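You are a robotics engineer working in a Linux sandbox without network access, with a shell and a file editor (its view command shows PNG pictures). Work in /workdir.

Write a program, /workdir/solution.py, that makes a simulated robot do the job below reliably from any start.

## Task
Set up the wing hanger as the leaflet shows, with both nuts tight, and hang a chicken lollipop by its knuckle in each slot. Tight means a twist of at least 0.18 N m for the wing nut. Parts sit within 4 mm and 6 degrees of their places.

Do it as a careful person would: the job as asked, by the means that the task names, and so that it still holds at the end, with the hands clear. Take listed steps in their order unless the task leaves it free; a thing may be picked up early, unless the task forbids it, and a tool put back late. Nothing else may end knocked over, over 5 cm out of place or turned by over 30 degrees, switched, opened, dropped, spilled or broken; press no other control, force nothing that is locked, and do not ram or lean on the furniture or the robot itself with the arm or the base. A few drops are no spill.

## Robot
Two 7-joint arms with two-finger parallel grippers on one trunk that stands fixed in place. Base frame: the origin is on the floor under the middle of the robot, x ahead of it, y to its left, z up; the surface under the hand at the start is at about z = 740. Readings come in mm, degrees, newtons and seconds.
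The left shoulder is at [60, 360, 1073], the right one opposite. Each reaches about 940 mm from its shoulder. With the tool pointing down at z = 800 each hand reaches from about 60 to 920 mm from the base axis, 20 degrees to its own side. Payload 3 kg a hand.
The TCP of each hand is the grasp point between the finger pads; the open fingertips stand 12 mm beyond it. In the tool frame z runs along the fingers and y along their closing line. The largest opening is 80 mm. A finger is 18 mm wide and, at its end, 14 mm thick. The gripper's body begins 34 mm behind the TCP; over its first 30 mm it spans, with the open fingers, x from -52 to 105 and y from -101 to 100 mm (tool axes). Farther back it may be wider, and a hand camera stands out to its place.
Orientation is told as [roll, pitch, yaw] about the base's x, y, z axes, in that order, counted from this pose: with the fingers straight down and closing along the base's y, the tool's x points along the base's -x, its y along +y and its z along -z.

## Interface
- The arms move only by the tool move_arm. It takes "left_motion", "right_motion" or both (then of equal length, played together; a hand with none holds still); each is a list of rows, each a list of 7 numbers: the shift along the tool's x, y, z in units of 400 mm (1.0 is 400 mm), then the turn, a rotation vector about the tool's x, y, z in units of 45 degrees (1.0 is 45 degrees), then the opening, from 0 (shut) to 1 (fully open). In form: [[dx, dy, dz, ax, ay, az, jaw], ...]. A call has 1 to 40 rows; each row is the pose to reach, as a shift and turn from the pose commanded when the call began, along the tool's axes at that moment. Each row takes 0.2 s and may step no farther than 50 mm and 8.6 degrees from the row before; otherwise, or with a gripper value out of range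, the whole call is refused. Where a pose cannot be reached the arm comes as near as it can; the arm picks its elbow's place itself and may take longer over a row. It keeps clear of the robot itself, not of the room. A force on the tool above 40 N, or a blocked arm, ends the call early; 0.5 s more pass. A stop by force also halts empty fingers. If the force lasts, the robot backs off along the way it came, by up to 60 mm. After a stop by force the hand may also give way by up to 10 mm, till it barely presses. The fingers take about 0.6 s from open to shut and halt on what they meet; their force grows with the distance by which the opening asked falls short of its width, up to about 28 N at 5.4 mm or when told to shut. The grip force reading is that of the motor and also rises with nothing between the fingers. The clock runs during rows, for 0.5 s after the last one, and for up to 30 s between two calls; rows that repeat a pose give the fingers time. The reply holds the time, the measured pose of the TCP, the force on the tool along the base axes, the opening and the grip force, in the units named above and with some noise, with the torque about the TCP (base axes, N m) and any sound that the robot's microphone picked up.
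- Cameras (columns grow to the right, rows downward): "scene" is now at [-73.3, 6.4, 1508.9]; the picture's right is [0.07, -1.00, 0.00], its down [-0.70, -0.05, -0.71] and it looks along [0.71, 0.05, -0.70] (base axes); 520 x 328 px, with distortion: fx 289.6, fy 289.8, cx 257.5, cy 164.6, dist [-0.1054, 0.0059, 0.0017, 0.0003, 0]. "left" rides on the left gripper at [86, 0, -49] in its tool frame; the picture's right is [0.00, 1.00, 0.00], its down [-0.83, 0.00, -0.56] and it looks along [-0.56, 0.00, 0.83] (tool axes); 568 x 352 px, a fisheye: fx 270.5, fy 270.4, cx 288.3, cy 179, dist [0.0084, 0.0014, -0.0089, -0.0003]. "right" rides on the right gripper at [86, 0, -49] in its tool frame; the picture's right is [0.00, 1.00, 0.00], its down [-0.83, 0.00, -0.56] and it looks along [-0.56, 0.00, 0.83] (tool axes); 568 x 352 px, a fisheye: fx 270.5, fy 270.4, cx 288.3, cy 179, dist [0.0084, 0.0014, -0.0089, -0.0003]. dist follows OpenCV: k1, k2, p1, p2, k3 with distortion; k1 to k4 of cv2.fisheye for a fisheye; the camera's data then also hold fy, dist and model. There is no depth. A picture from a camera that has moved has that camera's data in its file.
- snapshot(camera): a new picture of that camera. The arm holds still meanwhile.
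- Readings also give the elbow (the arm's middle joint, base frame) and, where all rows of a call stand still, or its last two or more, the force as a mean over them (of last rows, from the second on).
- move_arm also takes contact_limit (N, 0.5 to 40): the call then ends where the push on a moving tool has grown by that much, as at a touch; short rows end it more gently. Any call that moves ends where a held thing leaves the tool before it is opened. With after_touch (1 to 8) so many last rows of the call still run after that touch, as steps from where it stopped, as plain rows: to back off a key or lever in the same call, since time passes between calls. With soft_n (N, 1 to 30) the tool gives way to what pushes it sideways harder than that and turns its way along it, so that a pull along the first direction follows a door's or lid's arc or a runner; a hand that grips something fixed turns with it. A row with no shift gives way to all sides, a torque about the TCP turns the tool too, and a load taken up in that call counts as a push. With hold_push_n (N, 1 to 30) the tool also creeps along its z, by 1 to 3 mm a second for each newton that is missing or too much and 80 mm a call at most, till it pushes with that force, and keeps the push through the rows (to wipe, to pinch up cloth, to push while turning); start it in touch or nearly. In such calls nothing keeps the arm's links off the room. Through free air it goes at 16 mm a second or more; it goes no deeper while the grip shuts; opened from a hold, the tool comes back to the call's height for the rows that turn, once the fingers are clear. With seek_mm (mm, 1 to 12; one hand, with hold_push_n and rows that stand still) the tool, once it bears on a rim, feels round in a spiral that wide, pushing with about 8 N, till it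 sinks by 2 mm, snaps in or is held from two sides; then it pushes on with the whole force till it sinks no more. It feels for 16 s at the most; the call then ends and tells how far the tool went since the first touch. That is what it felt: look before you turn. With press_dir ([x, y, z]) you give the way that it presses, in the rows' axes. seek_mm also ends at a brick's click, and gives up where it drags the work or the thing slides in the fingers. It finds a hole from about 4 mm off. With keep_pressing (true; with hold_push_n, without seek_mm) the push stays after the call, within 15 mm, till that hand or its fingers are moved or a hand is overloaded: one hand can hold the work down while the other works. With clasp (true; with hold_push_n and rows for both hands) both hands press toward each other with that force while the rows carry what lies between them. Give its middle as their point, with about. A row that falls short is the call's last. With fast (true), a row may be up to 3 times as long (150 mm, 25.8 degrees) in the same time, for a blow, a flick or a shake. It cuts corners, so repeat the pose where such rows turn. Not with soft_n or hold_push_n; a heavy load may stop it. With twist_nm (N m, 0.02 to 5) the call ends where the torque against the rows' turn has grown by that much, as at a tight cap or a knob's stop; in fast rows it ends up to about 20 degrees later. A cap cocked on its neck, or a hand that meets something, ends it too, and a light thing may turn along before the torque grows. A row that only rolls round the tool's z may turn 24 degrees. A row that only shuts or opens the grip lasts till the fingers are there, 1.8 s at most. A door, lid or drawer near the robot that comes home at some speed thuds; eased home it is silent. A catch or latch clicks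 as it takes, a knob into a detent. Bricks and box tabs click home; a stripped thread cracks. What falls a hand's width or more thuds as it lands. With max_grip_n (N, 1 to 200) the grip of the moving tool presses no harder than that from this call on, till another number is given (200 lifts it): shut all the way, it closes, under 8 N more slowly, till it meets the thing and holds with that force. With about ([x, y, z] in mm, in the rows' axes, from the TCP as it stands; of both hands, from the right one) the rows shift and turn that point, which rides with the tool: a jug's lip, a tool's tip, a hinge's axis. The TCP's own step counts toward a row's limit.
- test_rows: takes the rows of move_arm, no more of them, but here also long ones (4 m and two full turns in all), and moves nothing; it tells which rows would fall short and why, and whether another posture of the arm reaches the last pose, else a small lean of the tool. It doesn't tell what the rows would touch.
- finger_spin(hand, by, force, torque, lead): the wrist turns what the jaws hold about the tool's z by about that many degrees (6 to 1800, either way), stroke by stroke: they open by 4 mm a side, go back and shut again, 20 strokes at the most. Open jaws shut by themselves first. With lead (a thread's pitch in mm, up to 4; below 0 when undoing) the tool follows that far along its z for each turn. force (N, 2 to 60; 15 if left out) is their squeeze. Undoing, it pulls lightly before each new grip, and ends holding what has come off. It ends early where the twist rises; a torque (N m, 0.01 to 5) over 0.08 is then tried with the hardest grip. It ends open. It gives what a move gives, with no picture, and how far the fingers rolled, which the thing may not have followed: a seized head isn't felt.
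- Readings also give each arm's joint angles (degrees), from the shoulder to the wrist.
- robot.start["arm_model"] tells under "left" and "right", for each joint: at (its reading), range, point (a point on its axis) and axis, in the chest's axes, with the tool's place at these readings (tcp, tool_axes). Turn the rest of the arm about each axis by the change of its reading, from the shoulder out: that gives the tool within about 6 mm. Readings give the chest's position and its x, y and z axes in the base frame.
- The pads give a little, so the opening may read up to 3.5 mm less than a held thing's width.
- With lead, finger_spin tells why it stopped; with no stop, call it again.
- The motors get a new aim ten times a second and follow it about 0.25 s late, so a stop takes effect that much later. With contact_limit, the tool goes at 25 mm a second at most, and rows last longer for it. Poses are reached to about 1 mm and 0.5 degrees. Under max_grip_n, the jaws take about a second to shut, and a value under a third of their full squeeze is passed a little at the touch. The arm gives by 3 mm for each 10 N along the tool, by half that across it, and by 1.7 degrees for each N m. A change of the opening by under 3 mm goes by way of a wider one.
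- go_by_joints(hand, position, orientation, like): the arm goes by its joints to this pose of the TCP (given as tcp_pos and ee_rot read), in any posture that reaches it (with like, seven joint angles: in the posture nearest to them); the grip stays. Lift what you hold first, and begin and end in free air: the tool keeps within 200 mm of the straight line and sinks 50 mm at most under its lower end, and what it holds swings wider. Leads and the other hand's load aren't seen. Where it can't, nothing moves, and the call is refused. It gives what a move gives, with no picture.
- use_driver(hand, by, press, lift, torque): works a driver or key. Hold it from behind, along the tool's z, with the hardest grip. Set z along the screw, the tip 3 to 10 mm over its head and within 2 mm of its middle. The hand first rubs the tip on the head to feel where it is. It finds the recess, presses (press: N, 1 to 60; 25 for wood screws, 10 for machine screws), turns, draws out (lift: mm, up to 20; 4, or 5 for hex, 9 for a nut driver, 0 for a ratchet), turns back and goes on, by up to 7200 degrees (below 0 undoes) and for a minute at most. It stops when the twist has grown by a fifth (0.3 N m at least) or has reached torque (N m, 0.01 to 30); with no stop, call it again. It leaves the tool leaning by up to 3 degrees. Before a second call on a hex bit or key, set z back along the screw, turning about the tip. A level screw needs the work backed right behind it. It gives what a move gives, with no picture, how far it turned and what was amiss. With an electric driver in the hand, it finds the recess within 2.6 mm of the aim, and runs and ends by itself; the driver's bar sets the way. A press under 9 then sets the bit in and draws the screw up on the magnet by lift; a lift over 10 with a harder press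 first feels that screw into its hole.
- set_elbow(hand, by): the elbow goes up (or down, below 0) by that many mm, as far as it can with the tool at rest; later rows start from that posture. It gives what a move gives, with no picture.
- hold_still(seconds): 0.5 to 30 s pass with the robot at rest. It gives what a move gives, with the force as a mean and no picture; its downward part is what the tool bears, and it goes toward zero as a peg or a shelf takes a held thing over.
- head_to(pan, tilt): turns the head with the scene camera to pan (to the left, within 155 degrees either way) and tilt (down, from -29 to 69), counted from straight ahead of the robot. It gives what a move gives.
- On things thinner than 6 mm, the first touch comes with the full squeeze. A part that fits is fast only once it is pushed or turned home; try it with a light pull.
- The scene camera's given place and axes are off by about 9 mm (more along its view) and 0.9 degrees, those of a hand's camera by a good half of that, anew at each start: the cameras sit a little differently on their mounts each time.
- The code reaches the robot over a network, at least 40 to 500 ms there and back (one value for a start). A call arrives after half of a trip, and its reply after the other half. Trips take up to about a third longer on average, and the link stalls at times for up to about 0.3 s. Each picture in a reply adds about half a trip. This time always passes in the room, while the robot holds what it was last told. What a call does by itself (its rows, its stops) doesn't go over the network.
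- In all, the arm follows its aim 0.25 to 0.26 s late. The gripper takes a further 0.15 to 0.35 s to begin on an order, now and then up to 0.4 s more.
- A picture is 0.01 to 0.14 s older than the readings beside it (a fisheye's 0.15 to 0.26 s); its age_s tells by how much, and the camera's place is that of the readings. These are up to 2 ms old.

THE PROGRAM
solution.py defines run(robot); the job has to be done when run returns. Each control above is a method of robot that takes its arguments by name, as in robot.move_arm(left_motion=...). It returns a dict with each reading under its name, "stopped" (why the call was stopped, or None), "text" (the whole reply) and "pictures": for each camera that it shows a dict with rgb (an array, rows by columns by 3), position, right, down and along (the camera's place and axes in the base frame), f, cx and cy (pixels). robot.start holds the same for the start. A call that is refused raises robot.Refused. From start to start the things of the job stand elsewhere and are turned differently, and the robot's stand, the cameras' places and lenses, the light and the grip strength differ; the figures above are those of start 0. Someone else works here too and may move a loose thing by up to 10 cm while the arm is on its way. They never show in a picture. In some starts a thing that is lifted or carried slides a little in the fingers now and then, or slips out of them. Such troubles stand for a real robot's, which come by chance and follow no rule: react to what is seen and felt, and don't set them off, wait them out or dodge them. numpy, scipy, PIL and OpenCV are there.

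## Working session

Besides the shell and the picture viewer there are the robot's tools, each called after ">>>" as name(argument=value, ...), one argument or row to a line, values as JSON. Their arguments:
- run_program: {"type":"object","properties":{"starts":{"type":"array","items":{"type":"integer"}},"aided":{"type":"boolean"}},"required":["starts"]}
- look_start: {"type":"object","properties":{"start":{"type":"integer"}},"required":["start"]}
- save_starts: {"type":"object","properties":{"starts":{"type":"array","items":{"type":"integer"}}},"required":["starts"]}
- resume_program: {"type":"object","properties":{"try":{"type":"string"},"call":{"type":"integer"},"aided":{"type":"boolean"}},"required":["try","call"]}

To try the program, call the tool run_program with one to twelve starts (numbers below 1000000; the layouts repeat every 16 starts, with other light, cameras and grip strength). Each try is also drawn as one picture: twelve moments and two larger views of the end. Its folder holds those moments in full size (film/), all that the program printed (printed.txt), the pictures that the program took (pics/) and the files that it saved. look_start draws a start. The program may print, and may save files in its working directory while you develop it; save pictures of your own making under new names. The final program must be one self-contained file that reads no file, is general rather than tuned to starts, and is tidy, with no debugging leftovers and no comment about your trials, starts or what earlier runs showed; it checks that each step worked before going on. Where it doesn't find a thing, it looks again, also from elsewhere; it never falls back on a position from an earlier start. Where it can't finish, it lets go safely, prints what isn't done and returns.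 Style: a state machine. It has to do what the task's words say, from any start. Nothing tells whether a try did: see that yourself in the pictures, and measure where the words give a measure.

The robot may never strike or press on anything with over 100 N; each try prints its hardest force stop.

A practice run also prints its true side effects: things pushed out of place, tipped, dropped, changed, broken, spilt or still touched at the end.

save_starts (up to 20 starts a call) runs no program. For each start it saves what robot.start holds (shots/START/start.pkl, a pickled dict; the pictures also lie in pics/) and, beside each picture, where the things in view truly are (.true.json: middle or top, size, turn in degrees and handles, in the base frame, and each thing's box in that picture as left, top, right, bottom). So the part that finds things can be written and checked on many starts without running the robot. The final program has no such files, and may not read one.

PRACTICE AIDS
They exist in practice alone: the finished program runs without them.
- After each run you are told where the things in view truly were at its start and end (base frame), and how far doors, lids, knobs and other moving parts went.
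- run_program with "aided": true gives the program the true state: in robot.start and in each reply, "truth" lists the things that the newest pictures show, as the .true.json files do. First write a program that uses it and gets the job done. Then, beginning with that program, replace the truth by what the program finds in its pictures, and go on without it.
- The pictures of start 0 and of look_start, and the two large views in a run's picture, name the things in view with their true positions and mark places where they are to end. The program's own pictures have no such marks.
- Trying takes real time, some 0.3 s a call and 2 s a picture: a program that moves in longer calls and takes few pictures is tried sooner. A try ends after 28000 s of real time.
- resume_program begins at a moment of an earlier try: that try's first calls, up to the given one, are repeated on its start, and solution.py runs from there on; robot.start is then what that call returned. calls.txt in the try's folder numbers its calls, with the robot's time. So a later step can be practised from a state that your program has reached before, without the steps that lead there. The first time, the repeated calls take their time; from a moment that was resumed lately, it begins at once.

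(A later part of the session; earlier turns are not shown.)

```bash
cd /workdir; wc src/*.py; cat src/p1.py src/p2.py
```

```text
  104   364  2855 src/p1.py
  268  1770 13174 src/p2.py
  322  2137 15735 src/p3.py
  175   836  7772 src/p4.py
  333  2317 17608 src/p5.py
  429  2214 20632 src/p6.py
 1631  9638 77776 total
"""Sets up the wing hanger and hangs a chicken lollipop in each of its slots.

The work is a state machine (class Job). Things are found by fitting the edges of simple models to the pictures
of the hand cameras, which are first calibrated on the drip pan. Lengths are in mm and angles in degrees.
The pose of a thing is a 4 x 4 matrix. The pose of a hand is [x, y, z, yaw, pitch, roll]; its yaw is not wrapped,
so that it also tells how far the wrist is wound.
"""
from dataclasses import dataclass
from enum import Enum, auto
from itertools import product

import cv2
import numpy as np
from scipy.interpolate import CubicSpline
from scipy.spatial.distance import cdist
from scipy.spatial.transform import Rotation

cv2.setNumThreads(1)


# ---------------------------------------------------------------------------------------------------- geometry

Z = np.array([0.0, 0.0, 1.0])
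DOWN = np.diag([-1.0, 1.0, -1.0, 1.0])
norm, inverse = np.linalg.norm, np.linalg.inv


def unit(vector):
    return vector / (norm(vector, axis=-1, keepdims=True) + 1e-9)


def wrap(angle, period=360.0):
    return (angle + period / 2) % period - period / 2


def heading(yaw):
    return np.array([np.cos(np.radians(yaw)), np.sin(np.radians(yaw)), 0.0])


def bearing(vector):
    return np.degrees(np.arctan2(vector[1], vector[0]))


def apart(a, b):
    """The level distance between two points."""
    return norm(a[:2] - b[:2])


def grid(span, step):
    """Level shifts on a square grid of the given half width."""
    line = np.arange(-(span // step), span // step + 1) * step
    return np.stack(np.meshgrid(line, line, [0.0], indexing="ij"), -1).reshape(-1, 3)


def rigid(point=(0, 0, 0), yaw=0.0, pitch=0.0, roll=0.0):
    frame = np.eye(4)
    frame[:3, :3] = Rotation.from_euler("ZYX", [yaw, pitch, roll], degrees=True).as_matrix()
    frame[:3, 3] = point
    return frame


def nudge(change):
    """The rigid motion of a shift and a rotation vector."""
    frame = np.eye(4)
    frame[:3, :3] = cv2.Rodrigues(np.radians(change[3:6]))[0]
    frame[:3, 3] = change[:3]
    return frame


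def mapped(frame, points):
    return np.asarray(points) @ frame[:3, :3].T + frame[:3, 3]


def yaw_of(frame):
    return bearing(frame[:3, 0])


def tilt_of(frame):
    return np.degrees(np.arccos(np.clip(frame[2, 2], -1, 1)))


def at(point, yaw=0.0, pitch=0.0, roll=0.0):
    return np.array([*point, yaw, pitch, roll], float)


def moved(pose, shift):
    return pose + at(shift)


def up(pose, rise):
    return moved(pose, rise * Z)


def level(pose, z):
    return up(pose, z - pose[2])


def tool_frame(pose):
    return rigid(pose[:3], *pose[3:]) @ DOWN


def tool_pose(frame, near_yaw):
    yaw, pitch, roll = Rotation.from_matrix((frame @ DOWN)[:3, :3]).as_euler("ZYX", degrees=True)
    return at(frame[:3, 3], near_yaw + wrap(yaw - near_yaw), pitch, roll)
from p1 import *


# ---------------------------------------------------------------------------------------------------- pictures

GAMMA = 2.2
FAINT_EDGE = 0.15


def sample(image, pixels):
    flat = np.ascontiguousarray(pixels, np.float32).reshape(-1, 2)
    padded = np.concatenate([flat, np.zeros((-len(flat) % 1024, 2), np.float32)]).reshape(-1, 1024, 2)
    found = cv2.remap(image, padded, None, cv2.INTER_LINEAR, borderMode=cv2.BORDER_REPLICATE)
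    return found.reshape(-1, *image.shape[2:])[:len(flat)].reshape(*pixels.shape[:-1], *image.shape[2:])


def tone_of(rgb):
    """Brightness, redness and yellowness, scaled so that their noise is alike."""
    rgb = rgb.astype(np.float32)
    light = np.sqrt(cv2.GaussianBlur(rgb, (0, 0), 0.6).mean(2) + 4)
    log = np.log(cv2.GaussianBlur(rgb, (0, 0), 0.8) + 20)
    return np.dstack([light / 4, 2.5 * (log[..., 0] - log[..., 1]), 2.0 * (log[..., 1] - log[..., 2])])


class View:
    """One picture with its camera and, for a hand camera, the hand whose fingers hide a part of it."""

    def __init__(self, picture, mount=np.zeros(6), hand_pose=None, gap=0.0):
        self.rgb = np.asarray(picture["rgb"], np.uint8)
        self.size = np.array(self.rgb.shape[1::-1])
        self.focal = np.array([picture["f"], picture["fy"]])
        self.middle = np.array([picture["cx"], picture["cy"]])
        self.dist = np.array(picture["dist"], float)
        self.fisheye = picture["model"] == "fisheye"
        self.tool = None if hand_pose is None else tool_frame(hand_pose)
        self.gap = gap
        left, _, right = np.linalg.svd(np.array([picture["right"], picture["down"], picture["along"]], float).T)
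        self.told = rigid(picture["position"])
        self.told[:3, :3] = left @ right
        self.remount(mount)
        self.tone = tone_of(self.rgb)
        self.linear = (self.rgb.astype(np.float32) / 255) ** GAMMA
        self.flows = {}

    def remount(self, mount):
        """Corrects the camera's told place by how it really sits on its mount."""
        frame = self.told @ nudge(mount)
        self.eye, self.axes = frame[:3, 3], frame[:3, :3]

    def project(self, points):
        q, k = (points - self.eye) @ self.axes, self.dist
        if self.fisheye:
            r = np.hypot(q[..., 0], q[..., 1]) + 1e-9
            angle = np.minimum(np.arctan2(r, q[..., 2]), 1.4)
            s = angle * angle
            image = q[..., :2] * (angle * (1 + s * (k[0] + s * (k[1] + s * (k[2] + s * k[3])))) / r)[..., None]
        else:
            x, y = np.moveaxis(q[..., :2] / np.maximum(q[..., 2:], 1.0), -1, 0)
            s = np.minimum(x * x + y * y, 2.0)
            gain = 1 + s * (k[0] + s * (k[1] + s * k[4]))
            image = np.stack([x * gain + 2 * k[2] * x * y + k[3] * (s + 2 * x * x),
                              y * gain + k[2] * (s + 2 * y * y) + 2 * k[3] * x * y], -1)
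        return image * self.focal + self.middle

    def shows(self, points):
        """Which of the points lie in the picture and not behind a finger."""
        pixels = self.project(points)
        shown = ((pixels > 3) & (pixels < self.size - 4)).all(-1)
        if self.fisheye:
            shown &= norm(pixels - self.middle, axis=-1) < self.focal[0] - 3
        if self.tool is not None:
            eye, local = mapped(inverse(self.tool), self.eye), mapped(inverse(self.tool), points)
            for x in (10.0, 0.0, -10.0):
                part = (x - eye[0]) / np.minimum(local[..., 0] - eye[0], -1e-6)
                y = np.abs(eye[1] + part * (local[..., 1] - eye[1])) - self.gap / 2
                z = eye[2] + part * (local[..., 2] - eye[2])
                shown &= ~((part < 1) & (z < 13.5) & (y > -1) & (y < 15.5 + 1.1 * np.maximum(0, -z)))
        return shown

    def flow(self, blur):
        """The way that edges run at each pixel, as a doubled angle whose length is near 1 on a clear edge."""
        if blur not in self.flows:
            dx = cv2.Sobel(self.tone, cv2.CV_32F, 1, 0, scale=0.25)
            dy = cv2.Sobel(self.tone, cv2.CV_32F, 0, 1, scale=0.25)
            xx, yy, xy = (dx * dx).sum(2), (dy * dy).sum(2), (dx * dy).sum(2)
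            flow = np.dstack([xx - yy, 2 * xy]) / (xx + yy + FAINT_EDGE ** 2)[..., None]
            self.flows[blur] = cv2.GaussianBlur(flow, (0, 0), blur) if blur else flow
        return self.flows[blur]

    def trace(self, pixels, normals, signs, reach):
        """How far along each normal the nearest edge lies, and how clear it is."""
        def profile(image, offsets):
            line = pixels[:, None] + offsets[..., None] * normals[:, None]
            return sum(sample(image, line + side * (normals[:, None, ::-1] * [1, -1])) for side in (-1, 0, 1)) / 3

        steps = np.arange(-reach - 1.5, reach + 1.6, 0.5)
        tone = profile(self.tone, steps)
        change = tone[:, 4:] - tone[:, :-4]
        strength = np.where(signs[:, None] == 0, norm(change, axis=2), signs[:, None] * change[..., 0])
        steps, inner = steps[3:-3], strength[:, 1:-1]
        peaks = np.maximum(inner, 0) * ((inner >= strength[:, :-2]) & (inner > strength[:, 2:]))
        best = (peaks * np.exp(-(steps / reach) ** 2)).argmax(1)
        clear = peaks[np.arange(len(best)), best] ** 2

        fine = np.arange(-2.5, 2.6, 0.5)
        light = profile(self.linear, steps[best, None] + fine)
        change = light[:, 2:] - light[:, :-2]
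        rise = np.maximum(0, (change * change[:, 3:6].sum(1, keepdims=True)).sum(2))
        rise = np.maximum(0, rise - 0.4 * rise.max(1, keepdims=True)) + 1e-10
        return steps[best] + rise @ fine[1:-1] / rise.sum(1), clear / (clear + FAINT_EDGE ** 2)


# ---------------------------------------------------------------------------------------------------- edge models
# A shape is a list of parts. A part tells the points of its contour as seen from an eye, their tangents, and
# their signs: +1 where the picture gets brighter outward, -1 where it gets darker, 0 where that is not known.

class Edges:
    """Points on straight edges, each given with the normals of the two faces that meet there."""

    def __init__(self, rows):
        self.points, self.tangents, self.one, self.other, self.signs, self.creases = map(np.array, zip(*rows))

    def seen(self, eye):
        rays = unit(eye - self.points)
        one, other = (rays * self.one).sum(1) > 0.03, (rays * self.other).sum(1) > 0.03
        keep = (one != other) | (one & other & self.creases)
        return self.points[keep], (self.tangents * np.where(one, 1, -1)[:, None])[keep], self.signs[keep]


class Cone:
    def __init__(self, r0, z0, r1, z1, count):
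        part = np.tile((np.arange(count) + 0.5) / count, 2)
        self.r, self.z, self.slope = r0 + (r1 - r0) * part, z0 + (z1 - z0) * part, (r0 - r1) / (z1 - z0)
        self.side = np.repeat([1, -1], count)

    def seen(self, eye):
        cosine = (self.r - self.slope * (eye[2] - self.z)) / (norm(eye[:2]) + 1e-9)
        angle = np.arctan2(eye[1], eye[0]) + self.side * np.arccos(np.clip(cosine, -1, 1))
        outward = np.stack([np.cos(angle), np.sin(angle), 0 * angle], 1)
        points = outward * self.r[:, None] + self.z[:, None] * Z
        keep = np.abs(cosine) < 0.95
        return points[keep], unit(np.cross(eye - points, outward + self.slope * Z))[keep], np.zeros(keep.sum())


class Bulb:
    """A convex body of revolution, given by radii at heights."""

    def __init__(self, heights, radii, count):
        self.z = np.linspace(heights[0], heights[-1], 60)
        self.r = CubicSpline(heights, radii)(self.z)
        self.angle = np.arange(count) * 2 * np.pi / count

    def seen(self, eye):
        ray = eye - self.z.mean() * Z
        across = unit(np.cross(ray, [0.3, 0.1, 1.0]))
        outward = np.outer(np.cos(self.angle), across) + np.outer(np.sin(self.angle), np.cross(unit(ray), across))
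        normals = outward + unit(ray) * self.r.max() / norm(ray)
        i = (np.outer(norm(normals[:, :2], axis=1), self.r) + np.outer(normals[:, 2], self.z)).argmax(1)
        points = unit(normals * [1, 1, 0]) * self.r[i, None] + self.z[i, None] * Z
        return points, np.cross(unit(ray), outward), np.zeros(len(points))


class Placed:
    """A whole shape as a part of a larger one."""

    def __init__(self, shape, pose):
        self.shape, self.pose = shape, pose

    def seen(self, eye):
        eye = mapped(inverse(self.pose), eye)
        points, tangents, signs = map(np.concatenate, zip(*(part.seen(eye) for part in self.shape)))
        return mapped(self.pose, points), tangents @ self.pose[:3, :3].T, signs


def edge(a, b, one, other, step, sign, crease):
    count = max(1, round(norm(b - a) / step))
    return [(a + (b - a) * (i + 0.5) / count, unit(b - a), one, other, sign, crease) for i in range(count)]


def face(corners, z, step, sign=0):
    """The edges of a top face whose corners run anticlockwise."""
    points = [np.array([x, y, z], float) for x, y in corners]
    return [row for a, b in zip(points, points[1:] + points[:1]) for row in edge(a, b, Z, Z, step, sign, True)]


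def prism(corners, low, high, step, sign=0, crease=False):
    """The edges of an upright prism; with crease also those between two faces that are both in view."""
    points = [np.array([x, y, 0], float) for x, y in corners]
    sides = list(zip(points, points[1:] + points[:1]))
    walls = [unit(np.cross(b - a, Z)) for a, b in sides]
    rows = []
    for i, (a, b) in enumerate(sides):
        rows += edge(a + high * Z, b + high * Z, Z, walls[i], step, sign, crease)
        rows += edge(a + high * Z, a + low * Z, walls[i], walls[i - 1], step, sign, crease)
        rows += edge(a + low * Z, b + low * Z, walls[i], -Z, step, sign, crease)
    return rows


def rectangle(dx, dy, y=0.0):
    return [(-dx / 2, y - dy / 2), (dx / 2, y - dy / 2), (dx / 2, y + dy / 2), (-dx / 2, y + dy / 2)]


def circle(radius, count, y=0.0):
    return [(radius * np.cos(a), y + radius * np.sin(a)) for a in np.arange(count) * 2 * np.pi / count]


# ---------------------------------------------------------------------------------------------------- fitting

def contour(shape, view, pose):
    """The points of the shape's contour that the view shows, with their pixels, normals and signs."""
    points, tangents, signs = Placed(shape, pose).seen(view.eye)
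    keep = view.shows(points)
    points, pixels = points[keep], view.project(points[keep])
    along = unit(view.project(points + 0.2 * tangents[keep]) - pixels)
    return points, pixels, along[:, ::-1] * [-1, 1], signs[keep]


def likeness(shape, views, pose, shifts=np.zeros((1, 3)), blur=0):
    """How well the edges in the views follow the shape (1 at best), for the pose moved by each of the shifts."""
    total, count = np.zeros(len(shifts)), 10
    for view in views:
        points, _, normals, _ = contour(shape, view, pose)
        if len(points):
            wanted = np.stack([normals[:, 0] ** 2 - normals[:, 1] ** 2, 2 * normals[:, 0] * normals[:, 1]], 1)
            found = sample(view.flow(blur), view.project(points + shifts[:, None]))
            total += found.reshape(len(shifts), -1) @ wanted.ravel()
            count += len(points)
    return total / count


def fit(shape, views, pose, spread, reaches=(5, 4, 3, 2, 2, 1.5), pivot=None):
    """Moves the pose till the shape's edges lie on those of the views; gives the pose and the change made.

    spread tells how far each of three shifts and three turns about the pivot is likely to be off. Six more
    numbers do the same for the mount of the camera, which is then fitted too.
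    """
    pivot = rigid(pose[:3, 3]) if pivot is None else pivot
    change, free = np.zeros(len(spread)), np.flatnonzero(spread)
    prior = np.diag(1 / np.array(spread, float)[free] ** 2)

    def motion(change):
        if len(change) > 6:
            for view in views:
                view.remount(change[6:])
        return pivot @ nudge(change) @ inverse(pivot)

    def misses(change, marks):
        move = motion(change)
        return np.concatenate([((view.project(mapped(move, points)) - targets) * normals).sum(1)
                               for view, points, targets, normals in marks])

    for reach in reaches:
        move, marks, clarity = motion(change), [], []
        for view in views:
            points, pixels, normals, signs = contour(shape, view, move @ pose)
            if len(points):
                offsets, clear = view.trace(pixels, normals, signs, reach)
                marks.append((view, mapped(inverse(move), points), pixels + offsets[:, None] * normals, normals))
                clarity += list(clear)
        if not marks:
            break
        miss, step = misses(change, marks), np.zeros(len(free))
        slopes = np.array([misses(change + 0.01 * np.eye(len(change))[i], marks) - miss for i in free]) / 0.01
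        for scale in np.maximum(reach / np.array([1, 2, 3, 3, 4]), 0.5):
            weighted = slopes * clarity / (1 + ((miss + step @ slopes) / scale) ** 2) ** 2
            step = -np.linalg.solve(weighted @ slopes.T + prior, weighted @ miss + prior @ change[free])
        change[free] += step
    return motion(change) @ pose, change
```

```bash
cd /workdir; cat src/p3.py | head -420
```

```text
from p2 import *


# ---------------------------------------------------------------------------------------------------- the things

POST_Y, SLOT_YS = 125.0, (69.0, 23.0, -23.0, -69.0)
BOARD_THICKNESS, HOLDER_HEIGHT = 10.0, 20.0
UPRIGHT = 25.0
STUD = Cone(3, 102, 3, 116, 7)


def pan_shape():
    sockets = [row for y, (size, sign) in product((POST_Y, -POST_Y), ((22.5, -1), (15.3, 1)))
               for row in face(rectangle(size, size, y), 32.2, 3.8, sign)]
    return [Edges(prism(rectangle(130, 300), 1.5, 18, 7, sign=1) + sockets)]


def post_parts():
    shaft = [row for row in prism(rectangle(13.7, 13.7), 0, 100, 5, crease=True) if 30 < row[0][2] < 100]
    top = face(rectangle(13.7, 13.7), 100, 2.7) + face(circle(3, 8), 117, 9)
    return [[Edges(shaft)], [Edges(top), STUD]]


def lying_post_parts():
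    upper = [row for row in prism(rectangle(13.7, 13.7), 0, 100, 3, crease=True) if row[0][0] < -6.8]
    return [[Edges([row for row in upper if (0 < row[0][2] < 100) == along])] for along in (True, False)]


def rail_shape():
    cuts = [-93.0] + [y + side * 5.4 for y in SLOT_YS[::-1] for side in (-1, 1)] + [93.0]
    half = [(21.8, -140)]
    for a, b in zip(cuts[::2], cuts[1::2]):
        half += [(21.8, a), (39.4, a), (44, a + 4.6), (44, b - 4.6), (39.4, b), (21.8, b)]
    half += [(21.8, 140)]
    holes = face(circle(4.3, 8, POST_Y), 4, 9) + face(circle(4.3, 8, -POST_Y), 4, 9)
    return [Placed([Edges(prism(half + [(-x, -y) for x, y in half], 0, 4, 6) + holes)], rigid(yaw=90))]


def nut_shape():
    outline = [(7.6, 3), (10.1, 4), (16.3, 10.4), (16.3, 17.3), (14.3, 20.3), (10.3, 20.3), (8, 17.9), (6.5, 10.5)]
    wing = [Edges([row for row in prism(outline, -1.8, 1.8, 2.2, crease=True) if row[0][0] > 7.3 or row[0][1] > 10.5])]
    foot = [row for row in prism(circle(8, 20), 0, 1, 9, crease=True) if row[0][2] == 0]
    top = [row for row in prism(circle(6.9, 18), 9, 11, 9, crease=True) if row[0][2] == 11 and abs(row[0][1]) > 1.5]
    return [Edges(foot + top + face(circle(3.3, 9), 11, 9)), Cone(8, 0, 6.9, 11, 4),
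            Placed(wing, rigid(roll=90)), Placed(wing, rigid(yaw=180, roll=90))]


PAN_SHAPE = pan_shape()
MEAT = Bulb((0, 3, 9, 15, 22, 30, 37, 41), (11.5, 14.9, 17.3, 17.7, 16.8, 13.6, 8.7, 5), 28)
KNUCKLE = Bulb((66.5, 69.5, 75, 80.5, 84), (4.2, 7.5, 9, 7.8, 3.8), 20)
LEAFLET_SHEET = rigid(pitch=-62) @ rigid((150, 0, 0))
LEAFLET_SHAPE = [Placed([Edges(face(rectangle(300, 420), 0, 14, -1))], LEAFLET_SHEET)]


def balls_along(a, b, radius):
    """Overlapping balls (x, y, z, radius) from one point to another."""
    return np.linspace((*a, radius), (*b, radius), 2 + int(norm(np.subtract(b, a)) / (1.2 * radius)))


def balls_at(pose, balls):
    return np.c_[mapped(pose, balls[:, :3]), balls[:, 3]]


PAN_BALLS = np.vstack([balls_along((-64, y, 12), (64, y, 12), 6) for y in (-149, 149)]
                      + [balls_along((x, -149, 12), (x, 149, 12), 6) for x in (-65, 65)]
                      + [balls_along((0, y, 10), (0, y, 20), 16) for y in (-POST_Y, POST_Y)])
LEAFLET_BALLS = balls_at(LEAFLET_SHEET, np.vstack([balls_along((x, -195, -12), (x, 195, -12), 24)
                                                   for x in range(-140, 141, 28)]))


def lying(tilt, height, middle, spin=0.0):
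    """A pose of rest with the thing's axis tilted toward x and its middle at a height over the origin."""
    return rigid(height * Z, 0, tilt) @ rigid(-middle * Z, spin)


def colour_step(views, rich, pale, weights, share=50):
    """By how much the given share of the rich points at least is more strongly coloured than the pale ones."""
    steps = []
    for view in views:
        a, b = (sample(view.tone, view.project(points))[view.shows(points)] @ weights for points in (rich, pale))
        if len(a) and len(b):
            steps.append(np.percentile(a, 100 - share) - np.median(b))
    return np.mean(steps) if steps else 0.0


def post_score(views, pose):
    """A standing post mirrors what is around it, so its shaft may be faint. A lying one is a silvery bar."""
    sides, ends = (likeness(part, views, pose)[0] for part in POST.parts_in(pose))
    if tilt_of(pose) < UPRIGHT:
        return min(sides + 0.1, ends)
    bar = np.linspace((-7, 0, 9), (-7, 0, 91), 6)
    beside = np.vstack([bar + (0, 13, 0), bar - (0, 13, 0)])
    contrast = colour_step(views, mapped(pose, beside), mapped(pose, bar), [-1, 1, 1], 80)
    return 0.6 * min(sides, ends + 0.2, contrast) + 0.15 * likeness([STUD], views, pose)[0]


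def rail_score(views, pose):
    return likeness(RAIL.shape, views, pose)[0]


def nut_score(views, pose):
    """A nut is greyer than what it lies on."""
    around = mapped(pose, 9 * Z) + [(x, y, -8) for x, y in circle(27, 16)]
    metal = mapped(pose, [(0, 0, 3), (0, 0, 7), (11, 0, 9), (-11, 0, 9), (12.5, 0, 15), (-12.5, 0, 15)])
    return likeness(NUT.shape, views, pose)[0] + 0.2 * np.clip(colour_step(views, around, metal, [0, 1, 1], 75), -1, 0.6)


def lollipop_score(views, pose):
    """A lollipop has red meat and a pale knuckle, where a drumette is of one colour. Mostly it stands or lies flat."""
    odd = np.clip(min(tilt_of(pose), abs(tilt_of(pose) - LOLLIPOP.lying_tilt)) - 3, 0, 10)
    meat = mapped(pose, [(x, y, 14) for x, y in circle(8, 8)])
    knuckle = mapped(pose, [(x, y, 76) for x, y in circle(4, 6)])
    colour = min(colour_step(views, meat, knuckle, [-0.7, 1, 1]), 1.5)
    return likeness(LOLLIPOP.shape, views, pose)[0] + 0.3 * colour - 0.009 * odd


@dataclass(eq=False)
class Grip:
    height: float            # of the grasp point over the thing's foot
    width: float             # between the shut jaws
    opening: float           # of the jaws before and after


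@dataclass(eq=False)
class Kind:
    """What is known of a kind of thing. Its z runs up from its foot; the jaws close on it along its y."""
    name: str
    parts: list              # of its shape, each of which has to show
    balls: np.ndarray        # the room that it takes
    rests: list              # the usual ways in which it rests, each with the yaws worth trying
    odd_rests: list          # the ways in which it may come to rest after a fall
    middle: float            # the height of the point that stands out in a picture
    grip: Grip               # when it stands
    side_grip: Grip          # when it lies
    lying_tilt: float        # of its axis when it lies on a level surface
    period: float            # the turn after which it is the same again; 0 if it is round
    score: object            # tells how well views show it in a pose
    least_scores: tuple      # that count as seeing it from afar and from close by
    lying_parts: list = None

    @property
    def shape(self):
        return sum(self.parts, [])

    def parts_in(self, pose):
        return self.lying_parts if self.lying_parts and tilt_of(pose) > UPRIGHT else self.parts


POST = Kind("post", post_parts(), balls_along((0, 0, 9), (0, 0, 110), 9),
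            rests=[(rigid(), range(0, 90, 15))],
            odd_rests=[(lying(90, 7, 55), range(first, first + 180, 6)) for first in (0, 180)],
            middle=55, grip=Grip(88, 14, 36), side_grip=Grip(86, 14, 30), lying_tilt=90,
            period=90, score=post_score, least_scores=(0.225, 0.3), lying_parts=lying_post_parts())
RAIL = Kind("rail", [rail_shape()],
            np.vstack([balls_along((-x, y, z), (x, y, z), 10)
                       for x, y, z in ((85, -36, 4), (132, -13, 4), (132, 13, 4), (85, 36, 4), (40, 0, 13))]),
            rests=[(rigid(), range(0, 180, 5))],
            odd_rests=[(rigid(height * Z, roll=roll), range(0, 360, 5)) for height, roll in ((10, 12), (14, 19))],
            middle=4, grip=Grip(19.5, 10, 36), side_grip=None, lying_tilt=0,
            period=180, score=rail_score, least_scores=(0.4, 0.4))
NUT = Kind("nut", [nut_shape()], balls_along((-8, 0, 10), (8, 0, 10), 10),
           rests=[(rigid(), range(0, 180, 15))] + [(lying(tilt, 7, 9, spin), range(0, 360, 15))
                                                   for tilt, spin in ((96, 77), (96, 103), (117, 90))],
           odd_rests=[(lying(180, 11.3, 9, 90), range(0, 180, 15))],
           middle=9, grip=Grip(23.5, 3.5, 28), side_grip=Grip(14, 31, 48), lying_tilt=96,
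           period=180, score=nut_score, least_scores=(0.31, 0.31))
LOLLIPOP = Kind("lollipop", [[MEAT, Cone(4, 43, 4, 66, 8), KNUCKLE]],
                np.array([(0, 0, 18, 18), (0, 0, 42, 8), (0, 0, 58, 6), (0, 0, 75, 9)]),
                rests=[(rigid(), [0]), (lying(99, 18, 18), range(0, 360, 6))],
                odd_rests=[(lying(tilt, 18, 18), range(0, 360, 9)) for tilt in (40, 63, 81, 119)],
                middle=18, grip=Grip(79, 16.5, 34), side_grip=Grip(75, 17, 36), lying_tilt=99,
                period=0, score=lollipop_score, least_scores=(0.81, 0.81))
MEAT_GRIP = Grip(19, 34, 54)


@dataclass(eq=False)
class Thing:
    kind: Kind
    pose: np.ndarray
    score: float = 0.0

    @property
    def middle(self):
        return mapped(self.pose, self.kind.middle * Z)

    @property
    def upright(self):
        return tilt_of(self.pose) < UPRIGHT

    @property
    def shape(self):
        return sum(self.kind.parts_in(self.pose), [])

    @property
    def balls(self):
        return balls_at(self.pose, self.kind.balls)

    @property
    def bottom(self):
        return (self.balls[:, 2] - self.balls[:, 3]).min()

    def seen_from(self, frame):
        return Thing(self.kind, inverse(frame) @ self.pose, self.score)

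    def carried_by(self, frame):
        return Thing(self.kind, frame @ self.pose, self.score)


# ---------------------------------------------------------------------------------------------------- finding

def find_pan(view, centre, span):
    """The pose of the dark oblong within span of the centre that best matches the pan, or None."""
    light = np.log(cv2.GaussianBlur(view.rgb, (0, 0), 1).mean(2, dtype=np.float32) + 8)
    places = grid(span, 10) + centre + 10 * Z
    inside = grid(40, 20) * [1, 3, 0]
    sides = [np.linspace(a, b, 7) for a, b in (((-85, -130, 0), (-85, 130, 0)), ((90, -130, 0), (90, 130, 0)),
                                               ((-50, 170, 0), (50, 170, 0)), ((-50, -170, 0), (50, -170, 0)))]
    best, pose = 0.3, None
    for yaw in range(-90, 90, 6):
        dark, *around = (sample(light, view.project(places[:, None] + mapped(rigid(yaw=yaw), points))).mean(1)
                         for points in (inside, *sides))
        contrast = (np.min(around, 0) + np.mean(around, 0)) / 2 - dark
        if contrast.max() > best:
            best, pose = contrast.max(), rigid(places[contrast.argmax()] - 10 * Z, yaw)
    return None if pose is None else fit(PAN_SHAPE, [view], pose, [15, 15, 0, 0, 0, 5])[0]


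def find_leaflet(view, seen_pan, pan):
    """The pose of the leaflet, or None. The view is first turned till the pan that it shows is in its true place."""
    seen, true = (unit((pose[:3, 3] - view.eye) @ view.axes) for pose in (seen_pan, pan))
    view.remount(np.r_[0, 0, 0, np.degrees(np.cross(seen, true))])
    poses = [pan @ rigid((170, 30, -BOARD_THICKNESS), yaw) for yaw in range(-30, 31, 3)]
    score, pose = sweep([LEAFLET_SHAPE], [view], poses, grid(150, 6), 1.5)[0]
    return pose if score > 0.15 else None


def sweep(parts, views, poses, shifts, blur):
    """Each of the poses at the shift that suits it best, with its likeness; the best come first."""
    found = []
    for pose in poses:
        scores = np.min([likeness(part, views, pose, shifts, blur) for part in parts], 0)
        found.append((scores.max(), rigid(shifts[scores.argmax()]) @ pose))
    return sorted(found, key=lambda guess: -guess[0])


def blobs(kind, views, centre, span):
    """Places around the centre where something of a nut's or a lollipop's size stands out in all views."""
    step, window, least = (1.5, 31, 0.15) if kind is NUT else (3.0, 41, 0.3)
    points = grid(span + 40, step) + centre + (kind.middle - 4) * Z
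    points = points.reshape(round(np.sqrt(len(points))), -1, 3)
    maps = []
    for view in views:
        rgb = sample(view.rgb, view.project(points))
        odd = tone_of(rgb) - tone_of(cv2.medianBlur(rgb, window))
        salience = np.minimum(norm(odd, axis=2), 1.0) if kind is NUT else odd[..., 1]
        maps.append(cv2.GaussianBlur(salience * view.shows(points), (0, 0), 3.5))
    salience = np.min(maps, 0)
    peaks = (salience == cv2.dilate(salience, np.ones((13, 13)))) & (salience > least)
    peaks &= np.abs(points - centre)[..., :2].max(2) <= span
    return points[peaks][np.argsort(-salience[peaks])]


def outlines(kind, rest, yaws, views, centre, span):
    """Places around the centre where the edges in the views suggest a post or the rail, the likeliest first."""
    step, used = (3, views) if kind is POST and tilt_of(rest) < UPRIGHT else (4, views[:1])
    best = [sweep(kind.parts_in(rest), used, [rigid(tile, yaw) @ rest for yaw in yaws], grid(32, step), step / 2)[0]
            for tile in grid(span + 29, 60) + centre]
    return [thing.middle for thing in ranked(Thing(kind, pose, score) for score, pose in best)]


def ranked(things):
    return sorted(things, key=lambda thing: -thing.score)


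def refine(thing, views):
    """The thing, fitted to the views and scored. A post shows its height and its lean badly, so those stay."""
    kind = thing.kind
    lean = 6.0 if kind is RAIL or kind is not POST and not thing.upright else 0.0
    rise = 0.0 if kind is POST else 4.0
    pose, _ = fit(thing.shape, views, thing.pose, [4, 4, rise, lean, lean, 8], pivot=rigid(thing.middle))
    return Thing(kind, pose, kind.score(views, pose))


def recognise(kind, groups, views, point, floors):
    """The ways in which a thing may rest near the point; a later group of rests is tried if none is certain yet."""
    step, things = 2.0 if kind is NUT else 3.0, []
    for rests in groups:
        guesses = []
        for (rest, yaws), height in product(rests, floors):
            poses = [rigid((*point[:2], height), yaw) @ rest for yaw in yaws]
            score, pose = sweep(kind.parts_in(rest), views, poses, grid(12, step), step / 2)[0]
            guesses.append(Thing(kind, pose, score))
        things += [refine(guess, views) for guess in ranked(guesses)[:4]]
        if any(thing.score > 1.18 * kind.least_scores[1] for thing in things):
            break
    return things


def detect(kind, groups, views, centre, span, taken, floors, close):
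    """The things of this kind within span of a centre on the board's level, but not inside the taken balls.

    floors tells at which heights such a thing may rest at a point.
    """
    def free(point):
        outside = (norm(taken[:, :3] - point, axis=1) > taken[:, 3] + 3).all()
        return outside and floors(kind, point) and all(view.shows(point) for view in views)

    points = (blobs(kind, views, centre, span) if kind in (NUT, LOLLIPOP)
              else outlines(kind, *groups[0][0], views, centre, span))
    points = [centre, *filter(free, points)][:5 if kind is RAIL else 10]
    things = []
    for thing in ranked(sum((recognise(kind, groups, views, point, floors(kind, point)) for point in points), [])):
        resting = thing.middle[2] > centre[2] - BOARD_THICKNESS - 3 and thing.bottom < centre[2] + HOLDER_HEIGHT + 4
        if thing.score > kind.least_scores[close] and resting and free(thing.middle):
            things += [] if any(overlap(thing, other) for other in things) else [thing]
    return things


def overlap(one, other):
    """Whether two things take much the same room, and so are one."""
    a, b = one.balls, other.balls
    return bool((cdist(a[:, :3], b[:, :3]) < (1.3 if one.kind is POST else 0.65) * (a[:, 3:] + b[:, 3])).any())
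```

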